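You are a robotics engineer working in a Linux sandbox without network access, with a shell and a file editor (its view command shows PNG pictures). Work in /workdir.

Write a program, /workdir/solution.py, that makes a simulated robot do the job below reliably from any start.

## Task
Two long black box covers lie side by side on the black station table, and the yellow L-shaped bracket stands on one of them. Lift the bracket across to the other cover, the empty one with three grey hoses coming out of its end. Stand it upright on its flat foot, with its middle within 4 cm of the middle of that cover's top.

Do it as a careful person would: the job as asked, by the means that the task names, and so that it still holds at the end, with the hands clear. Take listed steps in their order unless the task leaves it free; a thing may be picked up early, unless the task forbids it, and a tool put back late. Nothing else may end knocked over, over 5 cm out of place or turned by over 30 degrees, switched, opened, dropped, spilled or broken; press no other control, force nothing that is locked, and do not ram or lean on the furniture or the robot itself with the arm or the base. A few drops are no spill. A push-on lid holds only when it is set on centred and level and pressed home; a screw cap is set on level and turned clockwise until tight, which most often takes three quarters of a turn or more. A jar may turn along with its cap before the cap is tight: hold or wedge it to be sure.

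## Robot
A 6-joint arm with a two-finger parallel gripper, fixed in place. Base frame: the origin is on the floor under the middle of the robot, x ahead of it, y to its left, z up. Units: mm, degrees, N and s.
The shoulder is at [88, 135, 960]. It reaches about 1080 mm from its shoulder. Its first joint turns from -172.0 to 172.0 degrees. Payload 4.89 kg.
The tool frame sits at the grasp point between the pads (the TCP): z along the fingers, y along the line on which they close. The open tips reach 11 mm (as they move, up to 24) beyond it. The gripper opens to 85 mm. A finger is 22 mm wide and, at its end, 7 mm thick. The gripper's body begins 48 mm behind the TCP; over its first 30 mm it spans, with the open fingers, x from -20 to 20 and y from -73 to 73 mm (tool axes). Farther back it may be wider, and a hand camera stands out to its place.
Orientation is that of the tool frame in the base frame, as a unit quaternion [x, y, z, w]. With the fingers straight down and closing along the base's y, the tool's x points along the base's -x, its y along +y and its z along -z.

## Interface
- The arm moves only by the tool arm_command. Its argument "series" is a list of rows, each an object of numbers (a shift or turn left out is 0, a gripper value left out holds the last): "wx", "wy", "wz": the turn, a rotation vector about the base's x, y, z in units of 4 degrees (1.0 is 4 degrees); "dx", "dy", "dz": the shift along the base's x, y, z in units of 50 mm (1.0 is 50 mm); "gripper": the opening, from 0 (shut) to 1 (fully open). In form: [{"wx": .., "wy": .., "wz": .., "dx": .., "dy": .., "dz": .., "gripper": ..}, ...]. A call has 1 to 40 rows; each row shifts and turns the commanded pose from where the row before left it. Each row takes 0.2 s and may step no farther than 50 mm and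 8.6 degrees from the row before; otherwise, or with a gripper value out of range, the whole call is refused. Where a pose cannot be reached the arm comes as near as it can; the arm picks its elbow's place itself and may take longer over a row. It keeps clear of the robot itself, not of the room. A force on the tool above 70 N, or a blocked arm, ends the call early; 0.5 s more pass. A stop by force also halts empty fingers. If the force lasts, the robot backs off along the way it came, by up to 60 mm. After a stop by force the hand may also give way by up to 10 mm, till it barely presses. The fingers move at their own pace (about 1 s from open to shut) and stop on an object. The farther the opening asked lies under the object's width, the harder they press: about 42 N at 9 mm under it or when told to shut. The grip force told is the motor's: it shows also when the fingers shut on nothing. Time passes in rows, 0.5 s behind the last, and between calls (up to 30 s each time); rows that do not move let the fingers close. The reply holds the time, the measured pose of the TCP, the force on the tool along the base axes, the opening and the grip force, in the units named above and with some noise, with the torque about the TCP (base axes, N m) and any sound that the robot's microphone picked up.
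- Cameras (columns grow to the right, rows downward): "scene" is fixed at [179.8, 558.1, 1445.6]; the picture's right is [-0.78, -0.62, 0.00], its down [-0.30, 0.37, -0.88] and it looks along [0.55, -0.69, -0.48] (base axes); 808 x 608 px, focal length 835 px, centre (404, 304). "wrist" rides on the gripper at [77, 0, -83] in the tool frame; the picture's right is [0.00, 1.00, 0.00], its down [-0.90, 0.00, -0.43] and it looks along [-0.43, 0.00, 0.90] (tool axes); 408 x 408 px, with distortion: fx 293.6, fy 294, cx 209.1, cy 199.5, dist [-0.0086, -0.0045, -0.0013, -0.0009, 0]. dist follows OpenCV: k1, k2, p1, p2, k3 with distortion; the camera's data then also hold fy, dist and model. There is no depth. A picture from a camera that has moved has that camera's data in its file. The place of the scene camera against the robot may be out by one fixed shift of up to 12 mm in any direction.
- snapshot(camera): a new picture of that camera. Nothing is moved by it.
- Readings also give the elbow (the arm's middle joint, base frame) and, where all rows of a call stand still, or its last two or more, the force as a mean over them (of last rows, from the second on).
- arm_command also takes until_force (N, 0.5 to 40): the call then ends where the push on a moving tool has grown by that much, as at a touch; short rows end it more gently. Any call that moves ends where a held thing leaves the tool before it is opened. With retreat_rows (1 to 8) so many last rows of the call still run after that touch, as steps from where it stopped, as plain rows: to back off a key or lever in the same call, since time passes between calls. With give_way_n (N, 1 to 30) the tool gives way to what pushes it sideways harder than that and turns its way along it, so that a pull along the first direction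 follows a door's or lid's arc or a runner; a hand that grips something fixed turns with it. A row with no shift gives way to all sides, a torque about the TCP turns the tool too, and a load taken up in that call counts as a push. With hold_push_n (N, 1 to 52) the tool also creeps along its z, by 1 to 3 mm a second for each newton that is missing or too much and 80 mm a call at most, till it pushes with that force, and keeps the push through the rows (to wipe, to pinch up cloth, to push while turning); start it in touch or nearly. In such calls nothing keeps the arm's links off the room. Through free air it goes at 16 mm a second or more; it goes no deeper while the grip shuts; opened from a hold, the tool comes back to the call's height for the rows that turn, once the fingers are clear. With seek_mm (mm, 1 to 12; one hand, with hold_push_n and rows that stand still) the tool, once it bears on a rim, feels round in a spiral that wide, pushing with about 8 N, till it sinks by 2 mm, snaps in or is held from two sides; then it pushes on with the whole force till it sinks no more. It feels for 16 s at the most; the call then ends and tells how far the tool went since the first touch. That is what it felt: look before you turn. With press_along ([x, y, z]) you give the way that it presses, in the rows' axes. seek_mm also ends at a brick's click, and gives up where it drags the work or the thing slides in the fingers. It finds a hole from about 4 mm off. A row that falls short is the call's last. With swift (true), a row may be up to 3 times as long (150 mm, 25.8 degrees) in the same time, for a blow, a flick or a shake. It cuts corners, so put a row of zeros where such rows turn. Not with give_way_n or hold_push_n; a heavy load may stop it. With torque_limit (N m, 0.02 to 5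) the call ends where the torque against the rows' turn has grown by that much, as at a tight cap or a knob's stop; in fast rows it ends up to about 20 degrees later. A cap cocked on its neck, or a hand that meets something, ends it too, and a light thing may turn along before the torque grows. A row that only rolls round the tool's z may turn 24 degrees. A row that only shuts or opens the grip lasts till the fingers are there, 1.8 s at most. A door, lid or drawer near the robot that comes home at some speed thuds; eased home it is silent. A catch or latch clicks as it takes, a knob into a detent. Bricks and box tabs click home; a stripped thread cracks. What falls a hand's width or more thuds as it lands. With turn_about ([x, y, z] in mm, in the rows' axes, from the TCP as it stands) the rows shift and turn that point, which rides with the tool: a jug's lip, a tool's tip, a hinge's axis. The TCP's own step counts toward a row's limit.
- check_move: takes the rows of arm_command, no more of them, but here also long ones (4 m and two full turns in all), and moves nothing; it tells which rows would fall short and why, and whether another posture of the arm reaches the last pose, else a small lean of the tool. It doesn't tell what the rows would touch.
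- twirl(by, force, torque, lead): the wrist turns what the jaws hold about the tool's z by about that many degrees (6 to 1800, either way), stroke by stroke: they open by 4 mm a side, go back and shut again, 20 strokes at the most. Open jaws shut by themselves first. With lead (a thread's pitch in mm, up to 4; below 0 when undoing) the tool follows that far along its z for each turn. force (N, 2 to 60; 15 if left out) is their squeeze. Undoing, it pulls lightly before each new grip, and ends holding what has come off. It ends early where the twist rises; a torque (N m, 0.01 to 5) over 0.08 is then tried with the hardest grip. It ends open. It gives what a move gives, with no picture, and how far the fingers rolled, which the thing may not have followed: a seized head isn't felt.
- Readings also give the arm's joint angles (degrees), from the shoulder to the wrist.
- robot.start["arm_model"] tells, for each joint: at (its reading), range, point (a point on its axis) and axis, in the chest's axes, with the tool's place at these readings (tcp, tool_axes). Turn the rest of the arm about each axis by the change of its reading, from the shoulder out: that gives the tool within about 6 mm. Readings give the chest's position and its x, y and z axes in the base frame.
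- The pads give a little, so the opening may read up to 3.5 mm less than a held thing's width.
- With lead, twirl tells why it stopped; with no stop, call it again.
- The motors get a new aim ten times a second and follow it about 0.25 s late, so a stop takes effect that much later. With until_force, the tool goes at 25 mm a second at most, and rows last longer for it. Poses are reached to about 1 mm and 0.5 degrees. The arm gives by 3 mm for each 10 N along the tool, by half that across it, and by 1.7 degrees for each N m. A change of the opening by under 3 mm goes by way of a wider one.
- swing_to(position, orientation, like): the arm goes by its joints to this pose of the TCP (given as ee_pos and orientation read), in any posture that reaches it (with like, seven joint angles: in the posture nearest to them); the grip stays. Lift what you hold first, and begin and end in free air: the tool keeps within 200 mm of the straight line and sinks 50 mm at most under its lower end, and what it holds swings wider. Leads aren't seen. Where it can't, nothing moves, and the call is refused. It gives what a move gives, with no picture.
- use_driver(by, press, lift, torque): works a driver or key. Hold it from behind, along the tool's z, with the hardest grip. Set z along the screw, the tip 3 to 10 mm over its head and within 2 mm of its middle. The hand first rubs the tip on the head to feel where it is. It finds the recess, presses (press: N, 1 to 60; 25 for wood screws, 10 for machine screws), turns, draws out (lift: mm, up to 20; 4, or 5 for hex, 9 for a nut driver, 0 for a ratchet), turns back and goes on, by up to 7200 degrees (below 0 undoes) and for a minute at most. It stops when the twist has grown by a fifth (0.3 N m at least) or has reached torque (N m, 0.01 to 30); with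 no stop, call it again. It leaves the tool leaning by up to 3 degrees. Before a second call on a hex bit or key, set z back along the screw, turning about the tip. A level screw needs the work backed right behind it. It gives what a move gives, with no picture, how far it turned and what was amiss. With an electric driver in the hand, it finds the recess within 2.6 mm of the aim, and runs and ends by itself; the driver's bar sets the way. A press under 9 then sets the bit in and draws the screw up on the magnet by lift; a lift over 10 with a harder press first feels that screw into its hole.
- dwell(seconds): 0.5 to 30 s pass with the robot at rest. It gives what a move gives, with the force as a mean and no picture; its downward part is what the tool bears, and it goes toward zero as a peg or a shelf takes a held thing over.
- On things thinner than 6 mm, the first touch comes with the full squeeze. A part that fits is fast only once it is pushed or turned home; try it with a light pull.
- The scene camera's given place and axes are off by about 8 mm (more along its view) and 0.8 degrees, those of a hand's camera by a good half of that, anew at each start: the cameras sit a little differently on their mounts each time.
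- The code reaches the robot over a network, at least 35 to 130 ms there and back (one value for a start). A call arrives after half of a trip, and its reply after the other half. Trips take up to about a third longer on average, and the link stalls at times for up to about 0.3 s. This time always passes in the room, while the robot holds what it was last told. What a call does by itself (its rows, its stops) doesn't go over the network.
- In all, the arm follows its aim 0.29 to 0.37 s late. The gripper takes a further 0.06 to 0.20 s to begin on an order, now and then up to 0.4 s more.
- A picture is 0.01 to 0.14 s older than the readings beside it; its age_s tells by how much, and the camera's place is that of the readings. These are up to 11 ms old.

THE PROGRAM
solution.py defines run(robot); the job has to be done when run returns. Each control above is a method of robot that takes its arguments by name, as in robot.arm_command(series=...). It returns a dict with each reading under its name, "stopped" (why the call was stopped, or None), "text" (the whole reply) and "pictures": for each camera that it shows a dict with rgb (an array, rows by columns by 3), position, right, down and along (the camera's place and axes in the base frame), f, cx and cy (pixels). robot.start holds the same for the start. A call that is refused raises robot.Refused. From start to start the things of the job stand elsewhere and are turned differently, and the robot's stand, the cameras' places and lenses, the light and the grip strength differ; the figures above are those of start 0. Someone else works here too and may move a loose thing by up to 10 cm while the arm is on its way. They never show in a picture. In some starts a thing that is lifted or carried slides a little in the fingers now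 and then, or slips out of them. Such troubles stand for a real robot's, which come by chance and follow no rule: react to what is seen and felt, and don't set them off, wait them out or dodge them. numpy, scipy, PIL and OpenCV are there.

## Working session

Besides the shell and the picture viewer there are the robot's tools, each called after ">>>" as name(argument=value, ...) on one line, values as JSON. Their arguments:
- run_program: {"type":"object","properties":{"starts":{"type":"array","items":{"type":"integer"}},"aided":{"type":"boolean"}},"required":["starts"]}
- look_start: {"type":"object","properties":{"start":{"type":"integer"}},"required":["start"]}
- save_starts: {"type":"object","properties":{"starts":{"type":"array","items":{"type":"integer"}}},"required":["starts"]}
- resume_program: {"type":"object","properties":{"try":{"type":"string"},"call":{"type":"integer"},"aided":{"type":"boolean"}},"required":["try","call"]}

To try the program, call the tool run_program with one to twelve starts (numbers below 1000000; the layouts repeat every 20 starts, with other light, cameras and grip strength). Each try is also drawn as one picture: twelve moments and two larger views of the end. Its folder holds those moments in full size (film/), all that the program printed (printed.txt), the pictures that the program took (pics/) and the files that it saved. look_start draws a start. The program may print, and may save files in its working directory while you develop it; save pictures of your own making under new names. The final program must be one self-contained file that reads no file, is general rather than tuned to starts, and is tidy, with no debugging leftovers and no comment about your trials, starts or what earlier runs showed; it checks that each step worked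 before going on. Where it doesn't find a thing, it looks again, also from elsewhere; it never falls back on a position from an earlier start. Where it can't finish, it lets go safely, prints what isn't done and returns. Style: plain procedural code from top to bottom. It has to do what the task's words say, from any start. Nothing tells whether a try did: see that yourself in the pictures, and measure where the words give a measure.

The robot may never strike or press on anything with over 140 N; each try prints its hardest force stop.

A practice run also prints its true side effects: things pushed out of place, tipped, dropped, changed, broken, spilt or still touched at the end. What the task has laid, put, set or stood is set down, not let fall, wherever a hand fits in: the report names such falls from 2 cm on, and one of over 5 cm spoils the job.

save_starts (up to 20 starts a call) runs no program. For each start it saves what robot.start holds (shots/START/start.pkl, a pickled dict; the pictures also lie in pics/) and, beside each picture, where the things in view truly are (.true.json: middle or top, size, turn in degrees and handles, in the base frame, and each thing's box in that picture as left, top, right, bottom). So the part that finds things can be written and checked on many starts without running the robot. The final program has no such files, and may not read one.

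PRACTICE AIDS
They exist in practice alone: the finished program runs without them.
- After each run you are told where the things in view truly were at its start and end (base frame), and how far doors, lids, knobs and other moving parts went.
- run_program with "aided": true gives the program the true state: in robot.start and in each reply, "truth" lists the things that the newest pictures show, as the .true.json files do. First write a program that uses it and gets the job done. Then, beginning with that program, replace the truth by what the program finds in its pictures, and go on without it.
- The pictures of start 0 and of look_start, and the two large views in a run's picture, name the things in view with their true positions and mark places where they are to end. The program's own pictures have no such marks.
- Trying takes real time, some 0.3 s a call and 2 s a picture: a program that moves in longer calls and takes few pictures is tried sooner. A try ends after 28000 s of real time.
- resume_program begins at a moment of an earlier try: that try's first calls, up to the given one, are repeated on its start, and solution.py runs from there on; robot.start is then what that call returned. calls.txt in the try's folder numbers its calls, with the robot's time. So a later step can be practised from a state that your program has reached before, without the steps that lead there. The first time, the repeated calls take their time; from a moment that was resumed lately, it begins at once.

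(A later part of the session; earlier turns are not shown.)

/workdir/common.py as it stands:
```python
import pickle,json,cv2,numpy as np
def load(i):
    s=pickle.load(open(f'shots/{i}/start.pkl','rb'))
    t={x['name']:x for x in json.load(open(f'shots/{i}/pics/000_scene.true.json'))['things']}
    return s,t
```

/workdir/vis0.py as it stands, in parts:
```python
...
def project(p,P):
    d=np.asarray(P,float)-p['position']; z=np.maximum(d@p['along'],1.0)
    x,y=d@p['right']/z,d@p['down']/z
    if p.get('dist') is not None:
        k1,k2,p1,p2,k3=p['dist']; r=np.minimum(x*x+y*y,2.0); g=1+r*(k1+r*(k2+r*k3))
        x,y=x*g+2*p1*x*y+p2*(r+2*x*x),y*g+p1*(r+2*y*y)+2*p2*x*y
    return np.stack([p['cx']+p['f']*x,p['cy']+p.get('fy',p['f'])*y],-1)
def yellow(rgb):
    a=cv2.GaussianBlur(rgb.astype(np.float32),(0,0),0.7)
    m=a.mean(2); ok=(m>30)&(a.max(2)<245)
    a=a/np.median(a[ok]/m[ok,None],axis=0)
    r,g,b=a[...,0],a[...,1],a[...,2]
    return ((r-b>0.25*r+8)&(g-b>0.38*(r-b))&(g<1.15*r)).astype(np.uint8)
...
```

View /workdir/z.png

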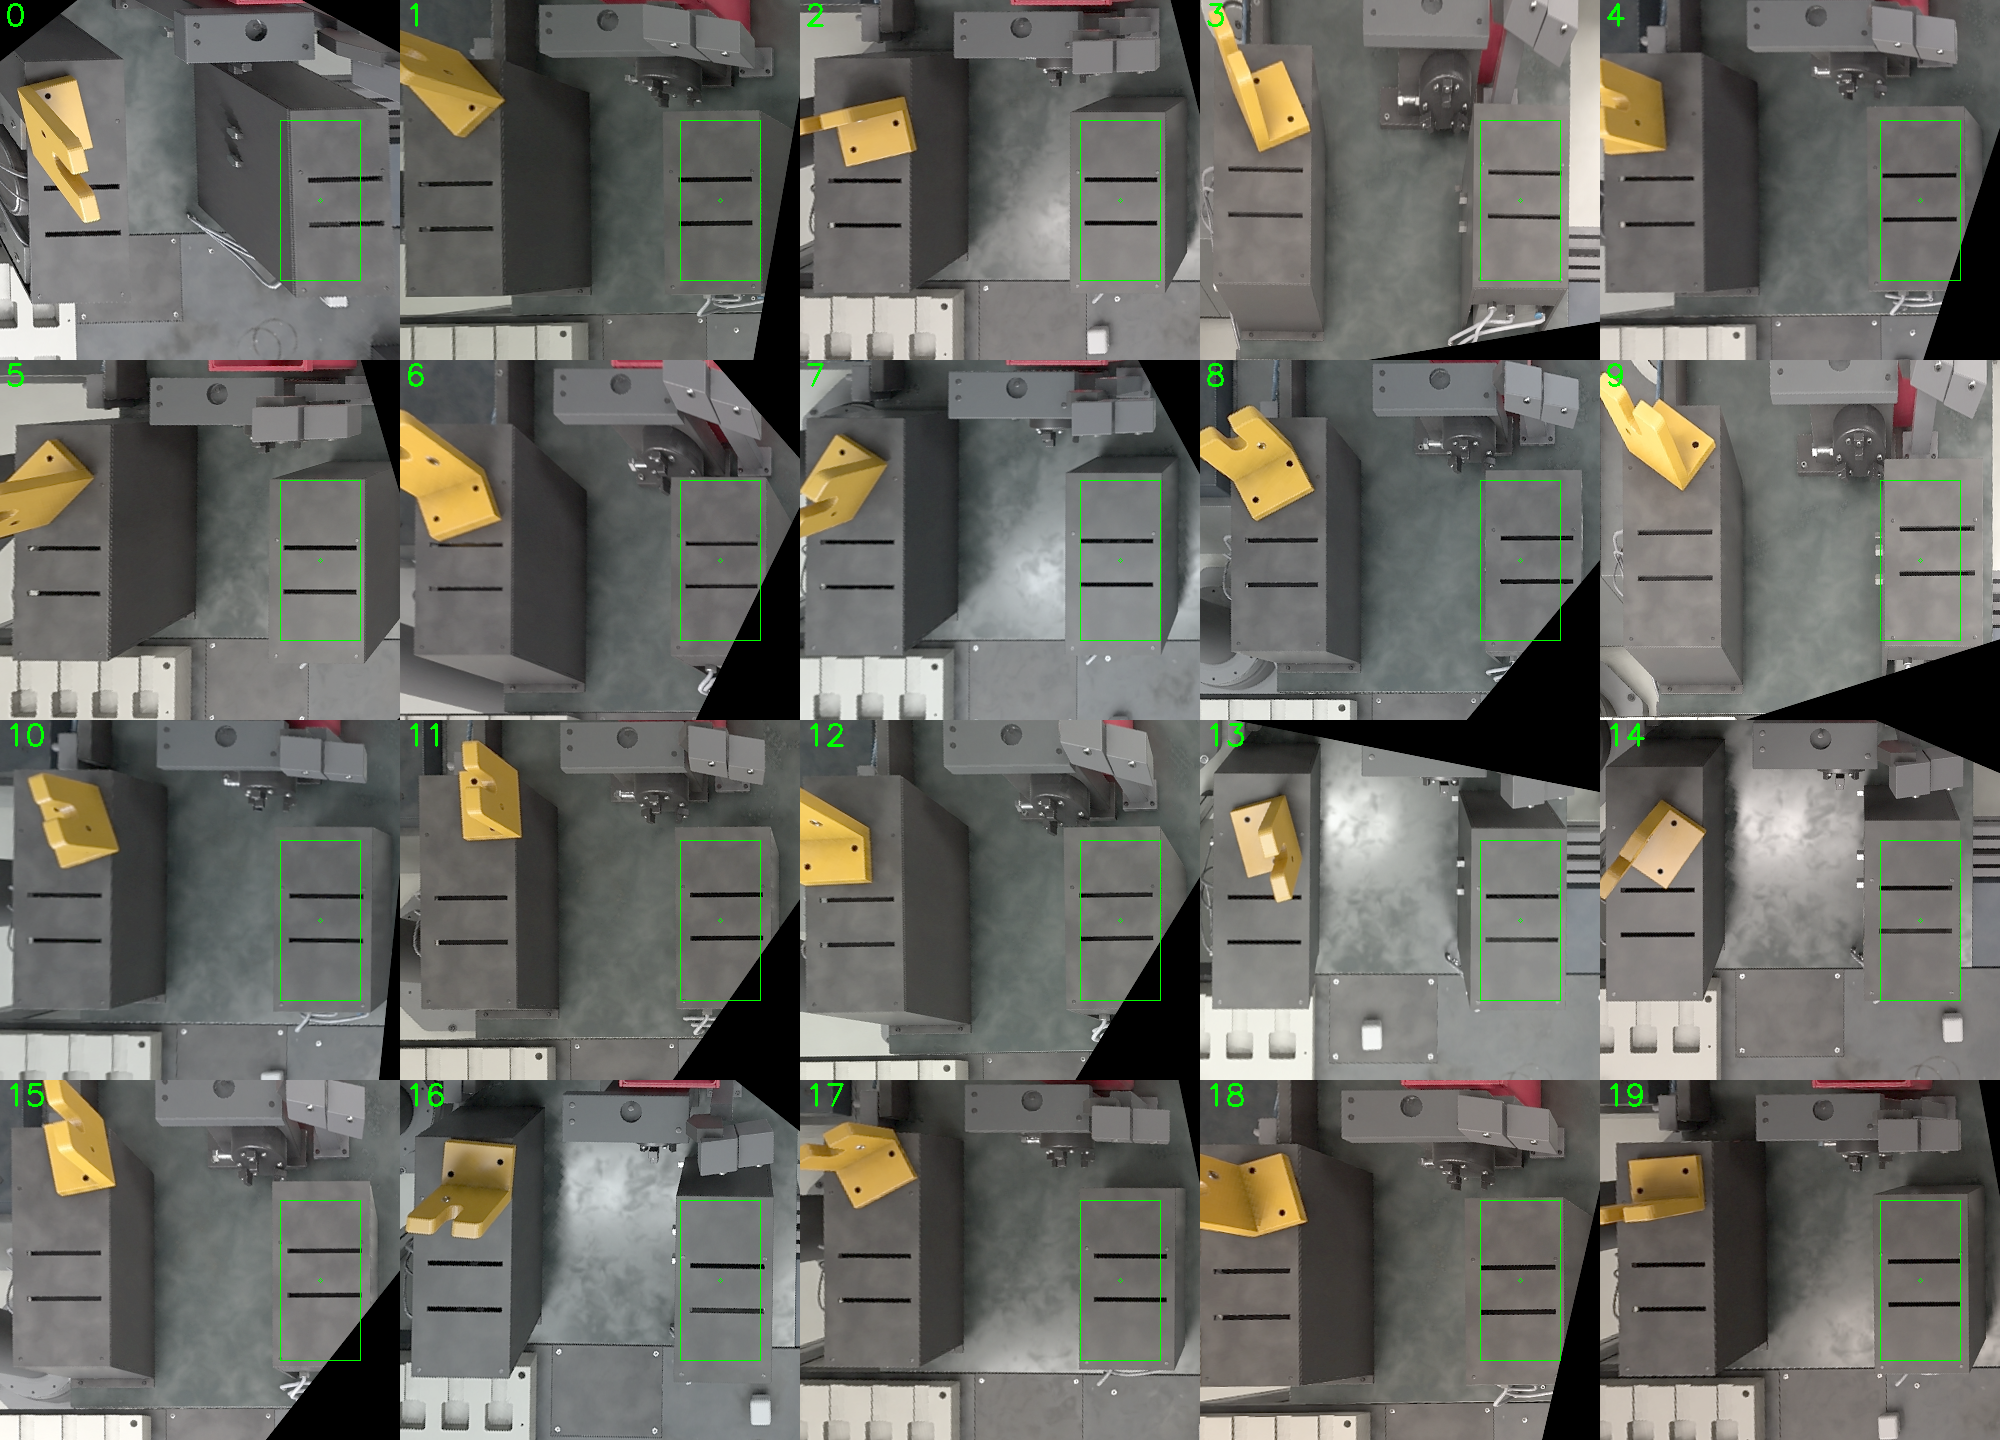

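View /workdir/z2.png

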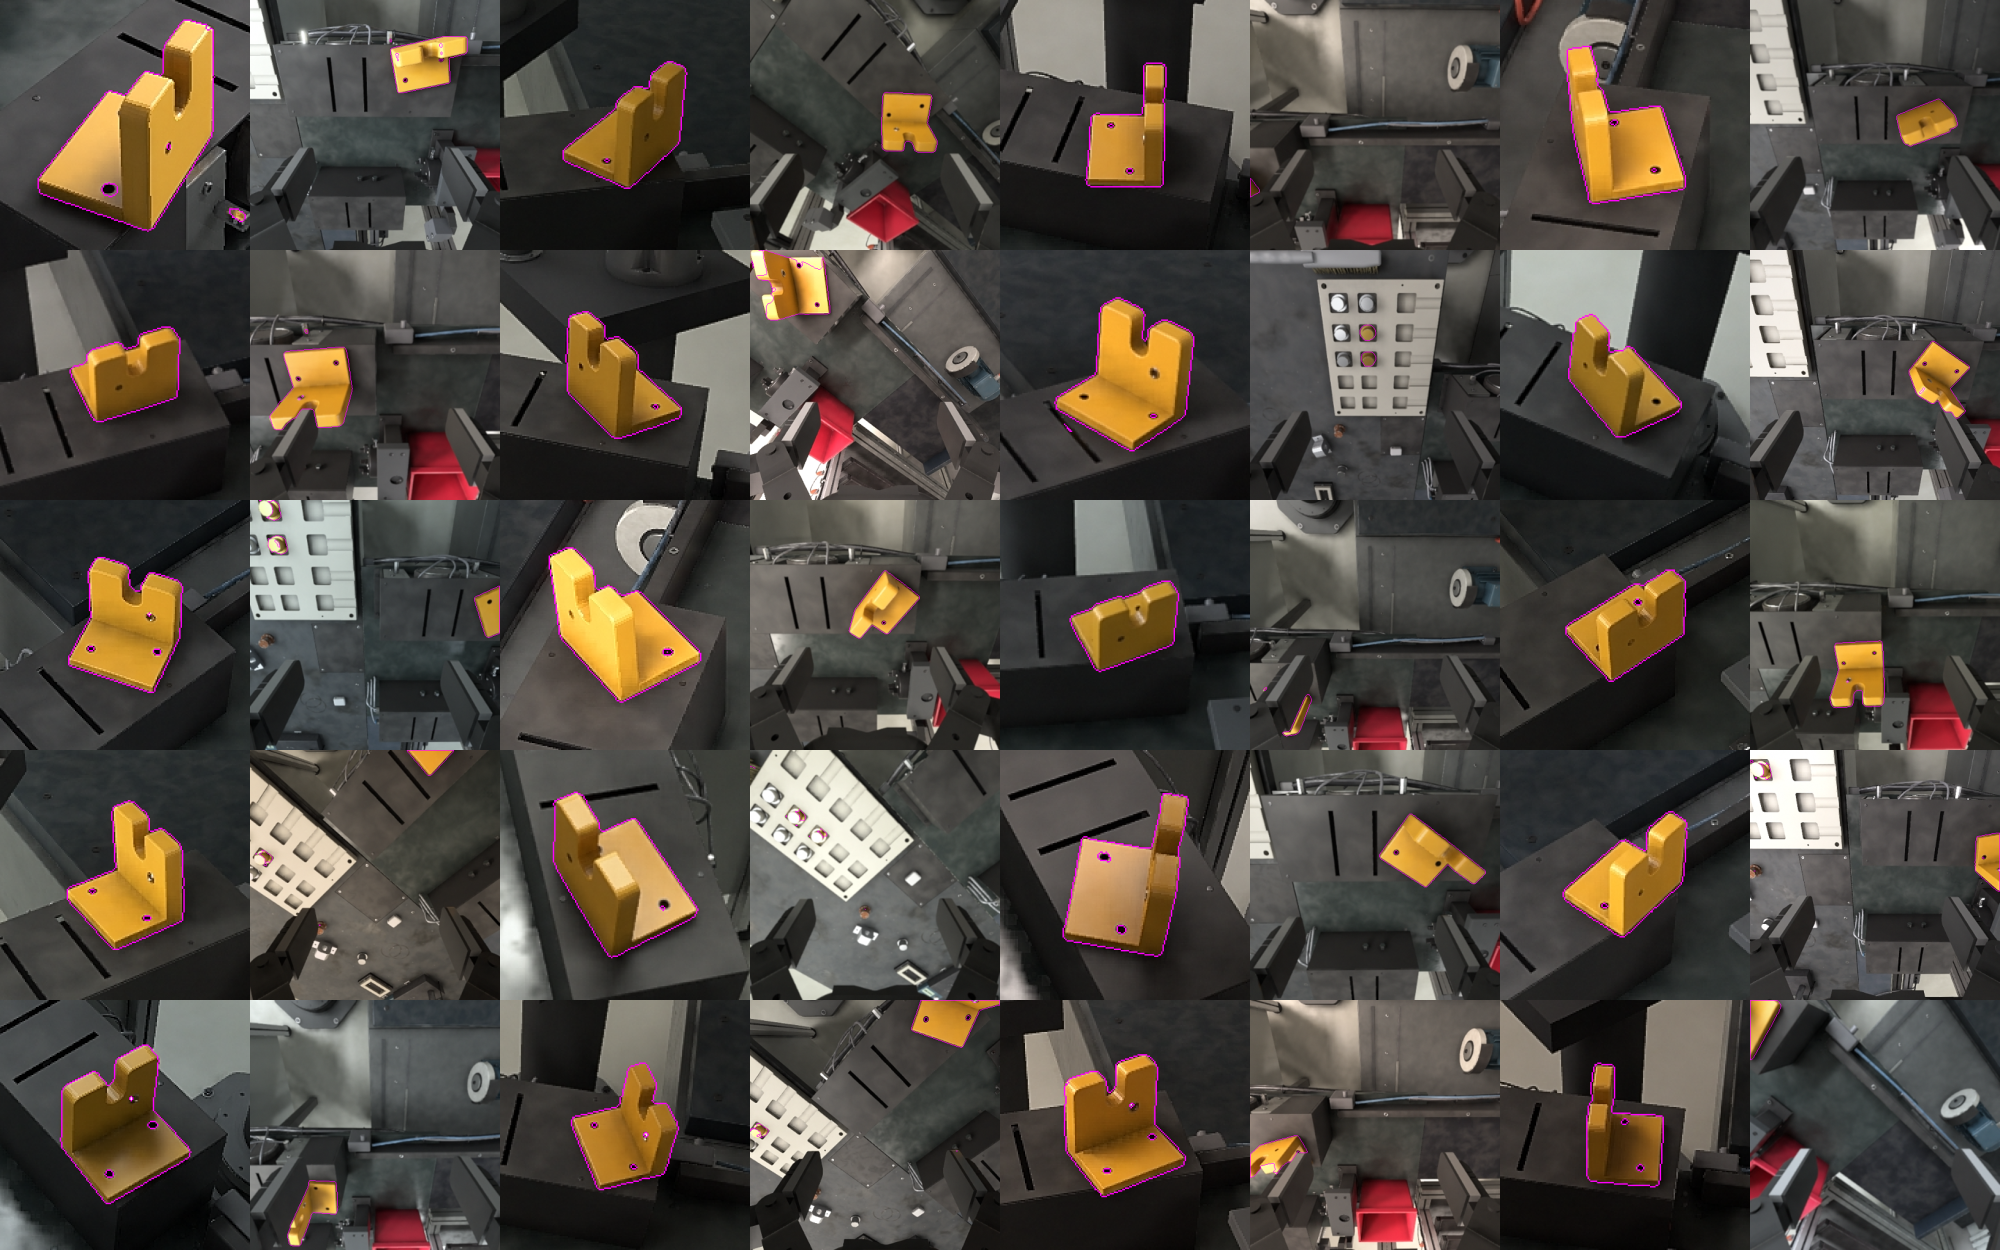

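```bash
cd /workdir; cat > shape.py <<'E'
from vis0 import *
from scipy.optimize import least_squares
from scipy.ndimage import map_coordinates,gaussian_filter1d
from scipy.spatial.transform import Rotation as Rot
def outline(rgb):
    m=yellow(rgb); c=max(cv2.findContours(m,cv2.RETR_EXTERNAL,1)[0],key=cv2.contourArea)[:,0].astype(float)
    a=rgb.astype(np.float32); ch=cv2.GaussianBlur(a[...,0]*.6+a[...,1]*.4-a[...,2],(0,0),0.6)
    c=gaussian_filter1d(c,1.5,axis=0,mode='wrap'); t=np.roll(c,-1,0)-np.roll(c,1,0); t/=np.linalg.norm(t,axis=1)[:,None]+1e-9
    n=np.c_[-t[:,1],t[:,0]]
    s=np.arange(-4,3.1,.25); q=c[:,None]+s[None,:,None]*n[:,None]
    v=map_coordinates(ch,[q[...,1],q[...,0]],order=1,mode='nearest'); g=np.maximum(-np.gradient(v,axis=1),0)**3+1e-9
    c=c+n*((g*s).sum(1)/g.sum(1))[:,None]
    return c[::3]
def prism(pts,y0,y1): return np.array([[x,y,z] for x,z in pts for y in (y0,y1)],float)
def parts(tf,tp,wn,zn,ro,ri):
    y0=41-tp
    out=[prism([(-50,0),(50,0),(50,tf),(-50,tf)],-41,41),prism([(-50,0),(50,0),(50,zn),(-50,zn)],y0,41)]
    for s in (1,-1):
        out.append(prism([(s*x,z) for x,z in [(wn,0),(50,0),(50,96-ro),(50-.3*ro,96-.3*ro),(50-ro,96),(wn+ri,96),(wn,96-ri)]],y0,41))
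        out.append(prism([(s*x,z) for x,z in [(0,0),(40,0),(40,zn+40-.41*wn),(0,zn-.41*wn)]],y0,41))
    return out
def sd(p,ps,R,t,c):
    best=np.full(len(c),1e9)
    for v in ps:
        q=project(p,v@R.T+t); h=q[cv2.convexHull(q.astype(np.float32),returnPoints=False)[:,0]]
        e=np.roll(h,-1,0)-h; n=np.c_[e[:,1],-e[:,0]]; n/=np.linalg.norm(n,axis=1)[:,None]+1e-12
        best=np.minimum(best,(c@n.T-(n*h).sum(1)).max(1))
    return best
data=[]
for i,cam in [(i,'scene') for i in range(20)]+[(i,'wrist') for i in (0,1,3,9,11,14)]:
    s,t=load(i); p=s['pictures'][cam]; b=t['yellow bracket']
    data.append([i,cam,p,outline(p['rgb']),np.array(b['centre'])-[0,0,48],b['yaw'],np.zeros(6)])
sh=np.array([12,20,13,60,8,3.])
def res(x,d,ps): return sd(d[2],ps,(Rot.from_rotvec(x[3:],degrees=True)*Rot.from_euler('z',d[5],degrees=True)).as_matrix(),d[4]+x[:3],d[3])
for it in range(10):
    ps=parts(*sh)
    for d in data: d[6]=least_squares(lambda x:np.r_[res(x,d,ps),x[3:5]*1.0],d[6],loss='soft_l1',f_scale=.5).x
    sh=least_squares(lambda s:np.concatenate([res(d[6],d,parts(*s)) for d in data]),sh,loss='soft_l1',f_scale=.5).x
    print(sh.round(1))
for d in data:
    print(d[0],d[1],d[6].round(1),'along',round(d[6][:3]@d[2]['along'],1),np.abs(res(d[6],d,parts(*sh))).mean().round(2))
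ims=[]
for d in data:
    if (d[0],d[1]) in [(6,'scene'),(8,'scene'),(18,'scene'),(11,'wrist')]:
        x=d[6];R=(Rot.from_rotvec(x[3:],degrees=True)*Rot.from_euler('z',d[5],degrees=True)).as_matrix()
        u,v=np.meshgrid(np.arange(-60,60,.25),np.arange(110,-10,-.25))
        q=project(d[2],np.stack([u,u*0+41-sh[1],v],-1)@R.T+d[4]+x[:3]).astype(np.float32)
        im=cv2.remap(d[2]['rgb'][:,:,::-1].copy(),q[...,0],q[...,1],cv2.INTER_CUBIC); im[::40,::4]=255; im[::4,::40]=255
        ims.append(im)
cv2.imwrite('z.png',np.hstack(ims))
E
time python3 shape.py
```

```text
[11.7 19.8 11.7 57.6  7.   3.9]
[11.5 19.7 11.6 57.6  6.5  3.7]
[11.3 19.6 11.6 57.6  6.3  3.6]
[11.2 19.5 11.6 57.6  6.2  3.5]
[11.1 19.5 11.6 57.6  6.2  3.4]
[11.  19.5 11.6 57.6  6.2  3.4]
[10.9 19.5 11.6 57.6  6.3  3.4]
[10.9 19.5 11.6 57.6  6.3  3.4]
[10.8 19.4 11.6 57.6  6.3  3.4]
[10.8 19.4 11.6 57.6  6.4  3.4]
0 scene [12.2 -1.3  8.5 -0.1  0.1  1.8] along 3.5 0.12
1 scene [-16.   11.3  -0.4   0.   -0.1   1. ] along 15.0 0.1
2 scene [-9.9 -3.1 -8.1 -0.2 -0.4  0.4] along 13.0 0.16
3 scene [-0.3 15.6  2.8 -0.   0.6 -0.6] along 9.6 0.15
4 scene [-8.6  1.3 10.2  0.1  0.6  0.9] along -2.3 0.15
5 scene [-16.6  -2.   -5.9  -0.9  -0.1   0.1] along 14.5 0.13
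6 scene [-14.6   1.7 -12.   -0.7  -0.1   0.3] along 18.2 0.18
7 scene [-24.4  -5.9 -10.9   0.2   0.6   0.5] along 23.9 0.3
8 scene [ 11.3   9.  -19.   -0.   -0.8   0.4] along 13.8 0.2
9 scene [13.1 10.6  5.3  0.2 -0.9 -0. ] along 0.4 0.11
10 scene [ 7.3  7.4 12.   0.3 -0.2 -0.7] along -13.4 0.12
11 scene [ -3.8   9.  -13.5   0.   -0.4   0.4] along 15.8 0.1
12 scene [-16.5 -11.9  -3.1  -0.1  -0.1   0.8] along 16.3 0.1
13 scene [-3.2 -2.7 -6.1 -0.2  0.4 -0.8] along 4.9 0.39
14 scene [-14.2  14.5  -1.5   0.6   0.1   0.2] along -3.3 0.13
15 scene [-0.9 10.5  6.4  0.4 -0.7 -0.3] along -0.5 0.1
16 scene [ 1.7 -1.   3.5 -0.9 -0.2 -1.2] along -2.9 0.17
17 scene [ -5.4   4.1 -17.1   0.8  -0.7  -0.5] along 14.3 0.34
18 scene [ -9.9 -15.4  11.8  -0.3   0.5   0.4] along -3.5 0.11
19 scene [-10.2  -1.4  -9.2   0.3  -0.6   0.5] along 11.9 0.24
0 wrist [-4.5  3.2 -3.7  0.5  0.4  0.4] along 1.4 0.12
1 wrist [-4.4 -4.4  5.5 -0.2 -0.6  0.3] along -6.8 0.16
3 wrist [-8.4 -0.8  8.3 -0.3  0.2 -0.1] along -11.1 0.15
9 wrist [  3.1  -7.2 -17.2  -0.3   0.4  -0.1] along 16.8 0.14
11 wrist [ 6.4  3.1 -5.5  0.6 -1.   0.4] along 7.7 0.19
14 wrist [ 3.2 -7.3  3.3 -0.4  0.   0.5] along -1.6 0.16
real	0m11.051s
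user	0m13.361s
sys	0m0.440s
```

View /workdir/z.png

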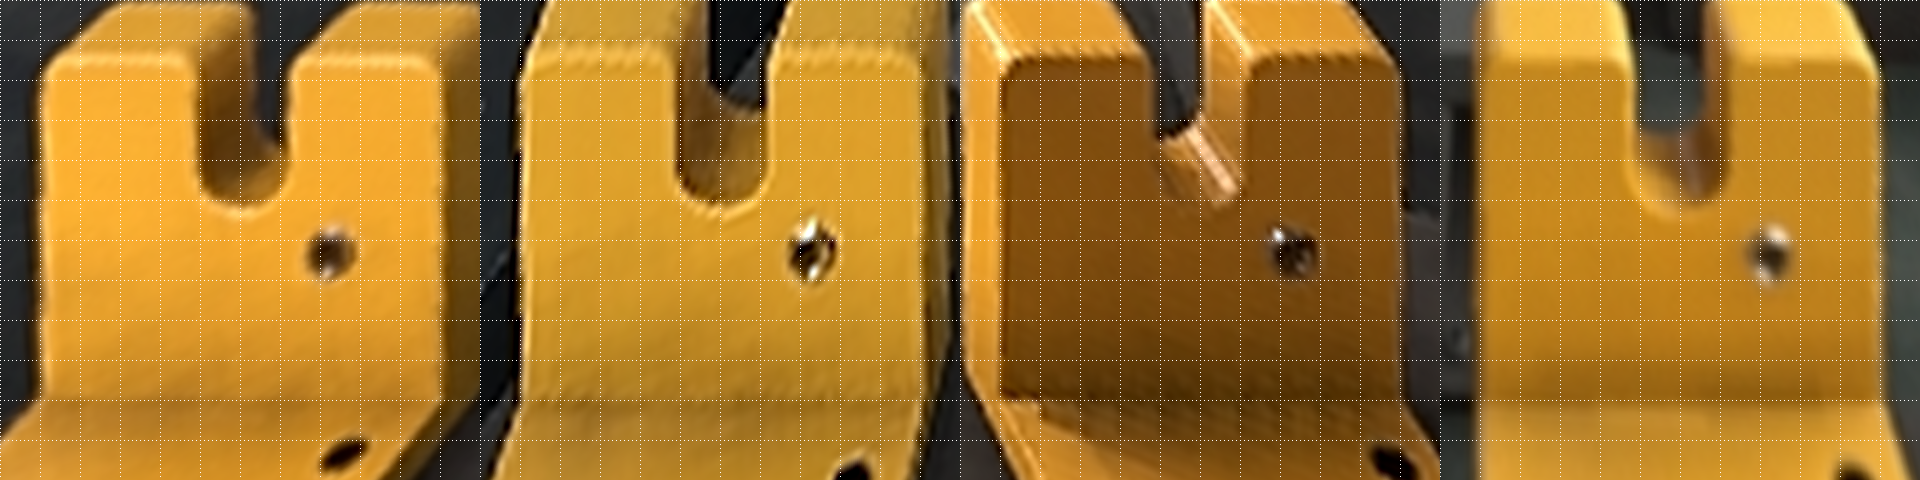

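```bash
cd /workdir; cat > solution.py <<'E'
import pickle
import numpy as np
from scipy.spatial.transform import Rotation as Rot
def tool(h,l): return Rot.from_euler('ZY',[h,-l],degrees=True).as_matrix()@np.diag([-1.,1,-1])
def run(robot):
    log=[('start',robot.start)]; S={'r':robot.start}
    def note(n,r):
        S['r']=r if 'ee_pos' in r else S['r']; log.append((n,r)); print('##',n,list(r.get('pictures',{})),[k for k in r if k not in robot.start]); print(r['text'].split('chest')[0].replace('\n',' | '),r['text'].split('chest axes')[-1][50:],r['stopped']); return r
    def rows(p,R,step=40,turn=8):
        d=np.array(p)-S['r']['ee_pos']; w=(Rot.from_matrix(R)*Rot.from_quat(S['r']['orientation']).inv()).as_rotvec(degrees=True)
        n=int(max(1,np.ceil(np.linalg.norm(d)/step),np.ceil(np.linalg.norm(w)/turn)))
        return [dict(zip(('dx','dy','dz','wx','wy','wz'),map(float,np.r_[d/50/n,w/4/n]))) for _ in range(n)]
    def move(n,p,R,step=40,turn=8,**k): return note(n,robot.arm_command(series=rows(p,R,step,turn)+[{},{}],**k))
    def snap(n):
        note(n,robot.snapshot(camera='wrist'))
    T={t['name']:t for t in robot.start['truth']['things']} if isinstance(robot.start['truth'],dict) else {t['name']:t for t in robot.start['truth']}
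    b=np.array(T['yellow bracket']['centre']); yaw=T['yellow bracket']['yaw']; g=np.array(T['right black cover']['top']); gy=T['right black cover']['yaw']
    h0=np.degrees(np.arctan2(b[1],b[0]-60))
    try:
        def view(n,c,h,l,d):
            R=tool(h,l); move(n,c-R@(np.array([77,0,-83])+d*np.array([-.3,0,.954])),R); snap(n+'_snap')
        view('A',b,h0-50,5,310); view('B',b,h0+50,-25,310); view('goal',g,gy,20,380); view('C',b,h0,0,310)
        h=yaw+180*round((h0-yaw)/180); R=tool(h,25); Rb=Rot.from_euler('z',yaw,degrees=True).as_matrix(); o=b-[0,0,48]
        p=o+Rb@[0,31,64]
        move('pre',p-R[:,2]*110,R); snap('pre_snap')
        move('pre2',p-R[:,2]*20,R,step=20); snap('pre2_snap')
        move('touch',p+R[:,2]*18,R,step=4,until_force=4)
        p=np.array(S['r']['ee_pos'])-R[:,2]*3; print('local',Rb.T@(p-o))
        move('back',p,R)
        note('shut',robot.arm_command(series=[{'gripper':0},{},{}])); snap('shut_snap'); note('scene',robot.snapshot(camera='scene'))
        move('lift',p+[0,0,40],R,step=10); snap('lift_snap')
        R2=tool(gy,25); q=g+R2@R.T@(p-o)
        note('check',robot.check_move(series=rows(q+[0,0,40],R2,1000,360)))
        note('check0',robot.check_move(series=rows(q+[0,0,40],tool(gy,0),1000,360)))
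        move('carry',q+[0,0,40],R2,step=25,turn=6); snap('carry_snap'); note('scene',robot.snapshot(camera='scene'))
        move('down',q-[0,0,10],R2,step=4,until_force=6); snap('down_snap')
        note('dwell',robot.dwell(seconds=.5))
        note('open',robot.arm_command(series=[{'gripper':.7},{},{}])); snap('open_snap')
        move('away',q-R2[:,2]*120,R2,step=20); snap('away_snap')
    finally:
        pickle.dump(log,open('log.pkl','wb'))
E
```

```text
(no output)
```

>>> run_program(starts=[0,9], aided=true)

```text
start 0: the program ran to its end; ended at 39 s after 31 calls; force stops 0; side effects: none; picture: runs/002_start0/film.png
truly, at the start (base frame, mm): yellow bracket middle [569.0, 107.0, 928.0], turned 102.0 degrees; right black cover top [990.0, -30.0, 880.0], turned 0.0 degrees; top chuck jaw middle [880.0, 151.0, 849.0], slid to 0.0 (shut 0.0, open 12.0)
truly, at the end (base frame, mm): yellow bracket middle [990.0, -29.0, 928.0], turned -180.0 degrees; right black cover top [990.0, -30.0, 880.0], turned 0.0 degrees; top chuck jaw middle [880.0, 151.0, 849.0], slid to 0.0 (shut 0.0, open 12.0); white nylon block middle [1144.0, -317.0, 758.0], turned 2.0 degrees
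truly, parts that move: top chuck jaw slides from 0 (shut) to 12 (open) mm: 0 at the start, 0 to 0 on the way, 0 at the end; left chuck jaw slides from 0 (shut) to 12 (open) mm: 0 at the start, 0 to 0 on the way, 0 at the end; right chuck jaw slides from 0 (shut) to 12 (open) mm: 0 at the start, 0 to 0 on the way, 0 at the end
_torque: [-0.07, 0.01, -0.01] | gripper_width: 21.6 | grasp_force: 41.3 | joint angles: [-13.3, 54.2, 0.0, 43.1, 121.6, 84.9, -11.9] | elbow: [396.4, -69.1, 1209.3] | joints allow a turn about the tool's z of: [180.0, -160.0] |  0.0, 1.0]] None
## carry_snap ['wrist'] ['taken']
taken  None
## scene ['scene'] ['taken']
taken  None
## down [] ["joints allow a turn about the tool's z of", 'stopped in row 13']
time: 33.6 | ee_pos: [991.8, -60.3, 939.8] | orientation: [0.0, 0.976, 0.001, 0.216] | wrist_force: [-0.2, 0.3, -5.8] | ft_torque: [-0.07, -0.05, 0.0] | gripper_width: 21.6 | grasp_force: 41.6 | joint angles: [-13.4, 54.9, 0.0, 47.9, 127.1, 84.3, -12.2] | elbow: [398.9, -73.1, 1206.3] | joints allow a turn about the tool's z of: [180.0, -160.0] |  0.0, 1.0]]
stopped in row 13: the force on the tool changed by as much as was asked; the commanded pose now lies on the row's line, as far along as the tool got stopped in row 13: the force on the tool changed by as much as was asked; the commanded pose now lies on the row's line, as far along as the tool got
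## down_snap ['wrist'] ['taken']
taken  None
## dwell [] ['mean force']
time: 34.7 | ee_pos: [992.0, -60.3, 939.8] | orientation: [0.0, 0.976, 0.001, 0.216] | wrist_force: [-0.1, -1.2, -6.2] | mean force: [-0.27, 0.04, -5.53] | ft_torque: [-0.1, -0.03, -0.01] | gripper_width: 21.6 | grasp_force: 41.7 | joint angles: [-13.4, 54.9, 0.0, 47.9, 127.0, 84.3, -12.2] | elbow: [398.9, -73.1, 1206.3] |  0.0, 1.0]] None
## open [] ['mean force', "joints allow a turn about the tool's z of"]
time: 36.5 | ee_pos: [992.0, -60.3, 939.8] | orientation: [0.0, 0.976, 0.001, 0.216] | wrist_force: [-0.6, 0.6, -0.2] | mean force: [-0.09, 0.21, -0.97] | ft_torque: [-0.01, 0.0, -0.01] | gripper_width: 59.2 | grasp_force: 0.1 | joint angles: [-13.4, 54.9, 0.0, 47.8, 127.0, 84.3, -12.2] | elbow: [401.8, -73.1, 1203.3] | joints allow a turn about the tool's z of: [180.0, -160.0] |  0]] None
## open_snap ['wrist'] ['taken']
taken  None
## away [] ['mean force', "joints allow a turn about the tool's z of"]
time: 38.8 | ee_pos: [940.9, -61.2, 1049.0] | orientation: [0.0, 0.976, 0.001, 0.216] | wrist_force: [0.0, -0.4, 0.0] | mean force: [-0.1, 0.04, 0.09] | ft_torque: [0.0, 0.01, -0.03] | gripper_width: 59.2 | grasp_force: 0.1 | joint angles: [-14.4, 42.9, 0.0, 53.6, 120.7, 83.9, -13.1] | elbow: [341.2, -66.9, 1270.5] | joints allow a turn about the tool's z of: [180.0, -160.0] |  0]] None
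## away_snap ['wrist'] ['taken']
taken  None

start 9: the program ran to its end; ended at 40 s after 31 calls; force stops 0; side effects: none; picture: runs/002_start9/film.png
truly, at the start (base frame, mm): yellow bracket middle [657.0, 122.0, 928.0], turned 143.0 degrees; right black cover top [1040.0, -30.0, 880.0], turned 0.0 degrees; top chuck jaw middle [930.0, 151.0, 849.0], slid to 0.0 (shut 0.0, open 12.0); left chuck jaw middle [904.0, 151.0, 804.0], slid to 0.0 (shut 0.0, open 12.0)
truly, at the end (base frame, mm): yellow bracket middle [1041.0, -29.0, 928.0], turned -180.0 degrees; right black cover top [1040.0, -30.0, 880.0], turned 0.0 degrees; top chuck jaw middle [930.0, 151.0, 849.0], slid to 0.0 (shut 0.0, open 12.0); left chuck jaw middle [904.0, 151.0, 804.0], slid to 0.0 (shut 0.0, open 12.0); white nylon block middle [1061.0, -317.0, 758.0], turned 2.0 degrees
truly, parts that move: top chuck jaw slides from 0 (shut) to 12 (open) mm: 0 at the start, 0 to 0 on the way, 0 at the end; left chuck jaw slides from 0 (shut) to 12 (open) mm: 0 at the start, 0 to 0 on the way, 0 at the end; right chuck jaw slides from 0 (shut) to 12 (open) mm: 0 at the start, 0 to 0 on the way, 0 at the end
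.07, -0.01, -0.03] | gripper_width: 21.6 | grasp_force: 30.1 | joint angles: [-12.6, 66.2, 0.0, 19.7, 110.4, 84.6, -11.6] | elbow: [442.9, -78.9, 1134.0] | joints allow a turn about the tool's z of: [180.0, -160.0] |  0.0, 1.0]] None
## carry_snap ['wrist'] ['taken']
taken  None
## scene ['scene'] ['taken']
taken  None
## down [] ["joints allow a turn about the tool's z of", 'stopped in row 13']
time: 34.4 | ee_pos: [1042.3, -60.1, 939.4] | orientation: [0.0, 0.976, 0.001, 0.217] | wrist_force: [-0.1, -0.5, -5.1] | ft_torque: [-0.07, -0.05, 0.01] | gripper_width: 21.6 | grasp_force: 29.9 | joint angles: [-12.7, 66.0, 0.0, 26.2, 116.8, 84.5, -11.6] | elbow: [440.0, -78.0, 1132.2] | joints allow a turn about the tool's z of: [180.0, -160.0] |  0.0, 1.0]]
stopped in row 13: the force on the tool changed by as much as was asked; the commanded pose now lies on the row's line, as far along as the tool got stopped in row 13: the force on the tool changed by as much as was asked; the commanded pose now lies on the row's line, as far along as the tool got
## down_snap ['wrist'] ['taken']
taken  None
## dwell [] ['mean force']
time: 35.6 | ee_pos: [1042.4, -60.2, 939.5] | orientation: [-0.001, 0.976, 0.001, 0.217] | wrist_force: [0.2, -1.0, -5.3] | mean force: [-0.01, -0.03, -5.26] | ft_torque: [-0.03, -0.02, 0.04] | gripper_width: 21.6 | grasp_force: 29.9 | joint angles: [-12.7, 66.1, 0.0, 26.0, 116.6, 84.5, -11.6] | elbow: [440.2, -79.6, 1132.5] |  0.0, 1.0]] None
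## open [] ['mean force', "joints allow a turn about the tool's z of"]
time: 37.5 | ee_pos: [1042.2, -59.9, 939.4] | orientation: [-0.001, 0.977, 0.0, 0.215] | wrist_force: [-0.9, 0.4, 0.1] | mean force: [-0.13, -0.15, -0.51] | ft_torque: [-0.04, 0.02, 0.0] | gripper_width: 59.7 | grasp_force: 0.0 | joint angles: [-12.6, 66.3, 0.0, 25.6, 116.2, 84.7, -11.6] | elbow: [441.1, -77.9, 1131.2] | joints allow a turn about the tool's z of: [180.0, -160.0] |  0]] None
## open_snap ['wrist'] ['taken']
taken  None
## away [] ['mean force', "joints allow a turn about the tool's z of"]
time: 40.3 | ee_pos: [990.5, -60.3, 1048.9] | orientation: [-0.001, 0.977, 0.0, 0.215] | wrist_force: [0.0, -0.8, 0.4] | mean force: [0.08, -0.02, 0.08] | ft_torque: [0.02, 0.02, -0.02] | gripper_width: 59.7 | grasp_force: 0.0 | joint angles: [-13.4, 52.5, 0.0, 36.3, 113.0, 84.4, -12.3] | elbow: [387.7, -72.5, 1220.7] | joints allow a turn about the tool's z of: [180.0, -160.0] |  0]] None
## away_snap ['wrist'] ['taken']
taken  None
```

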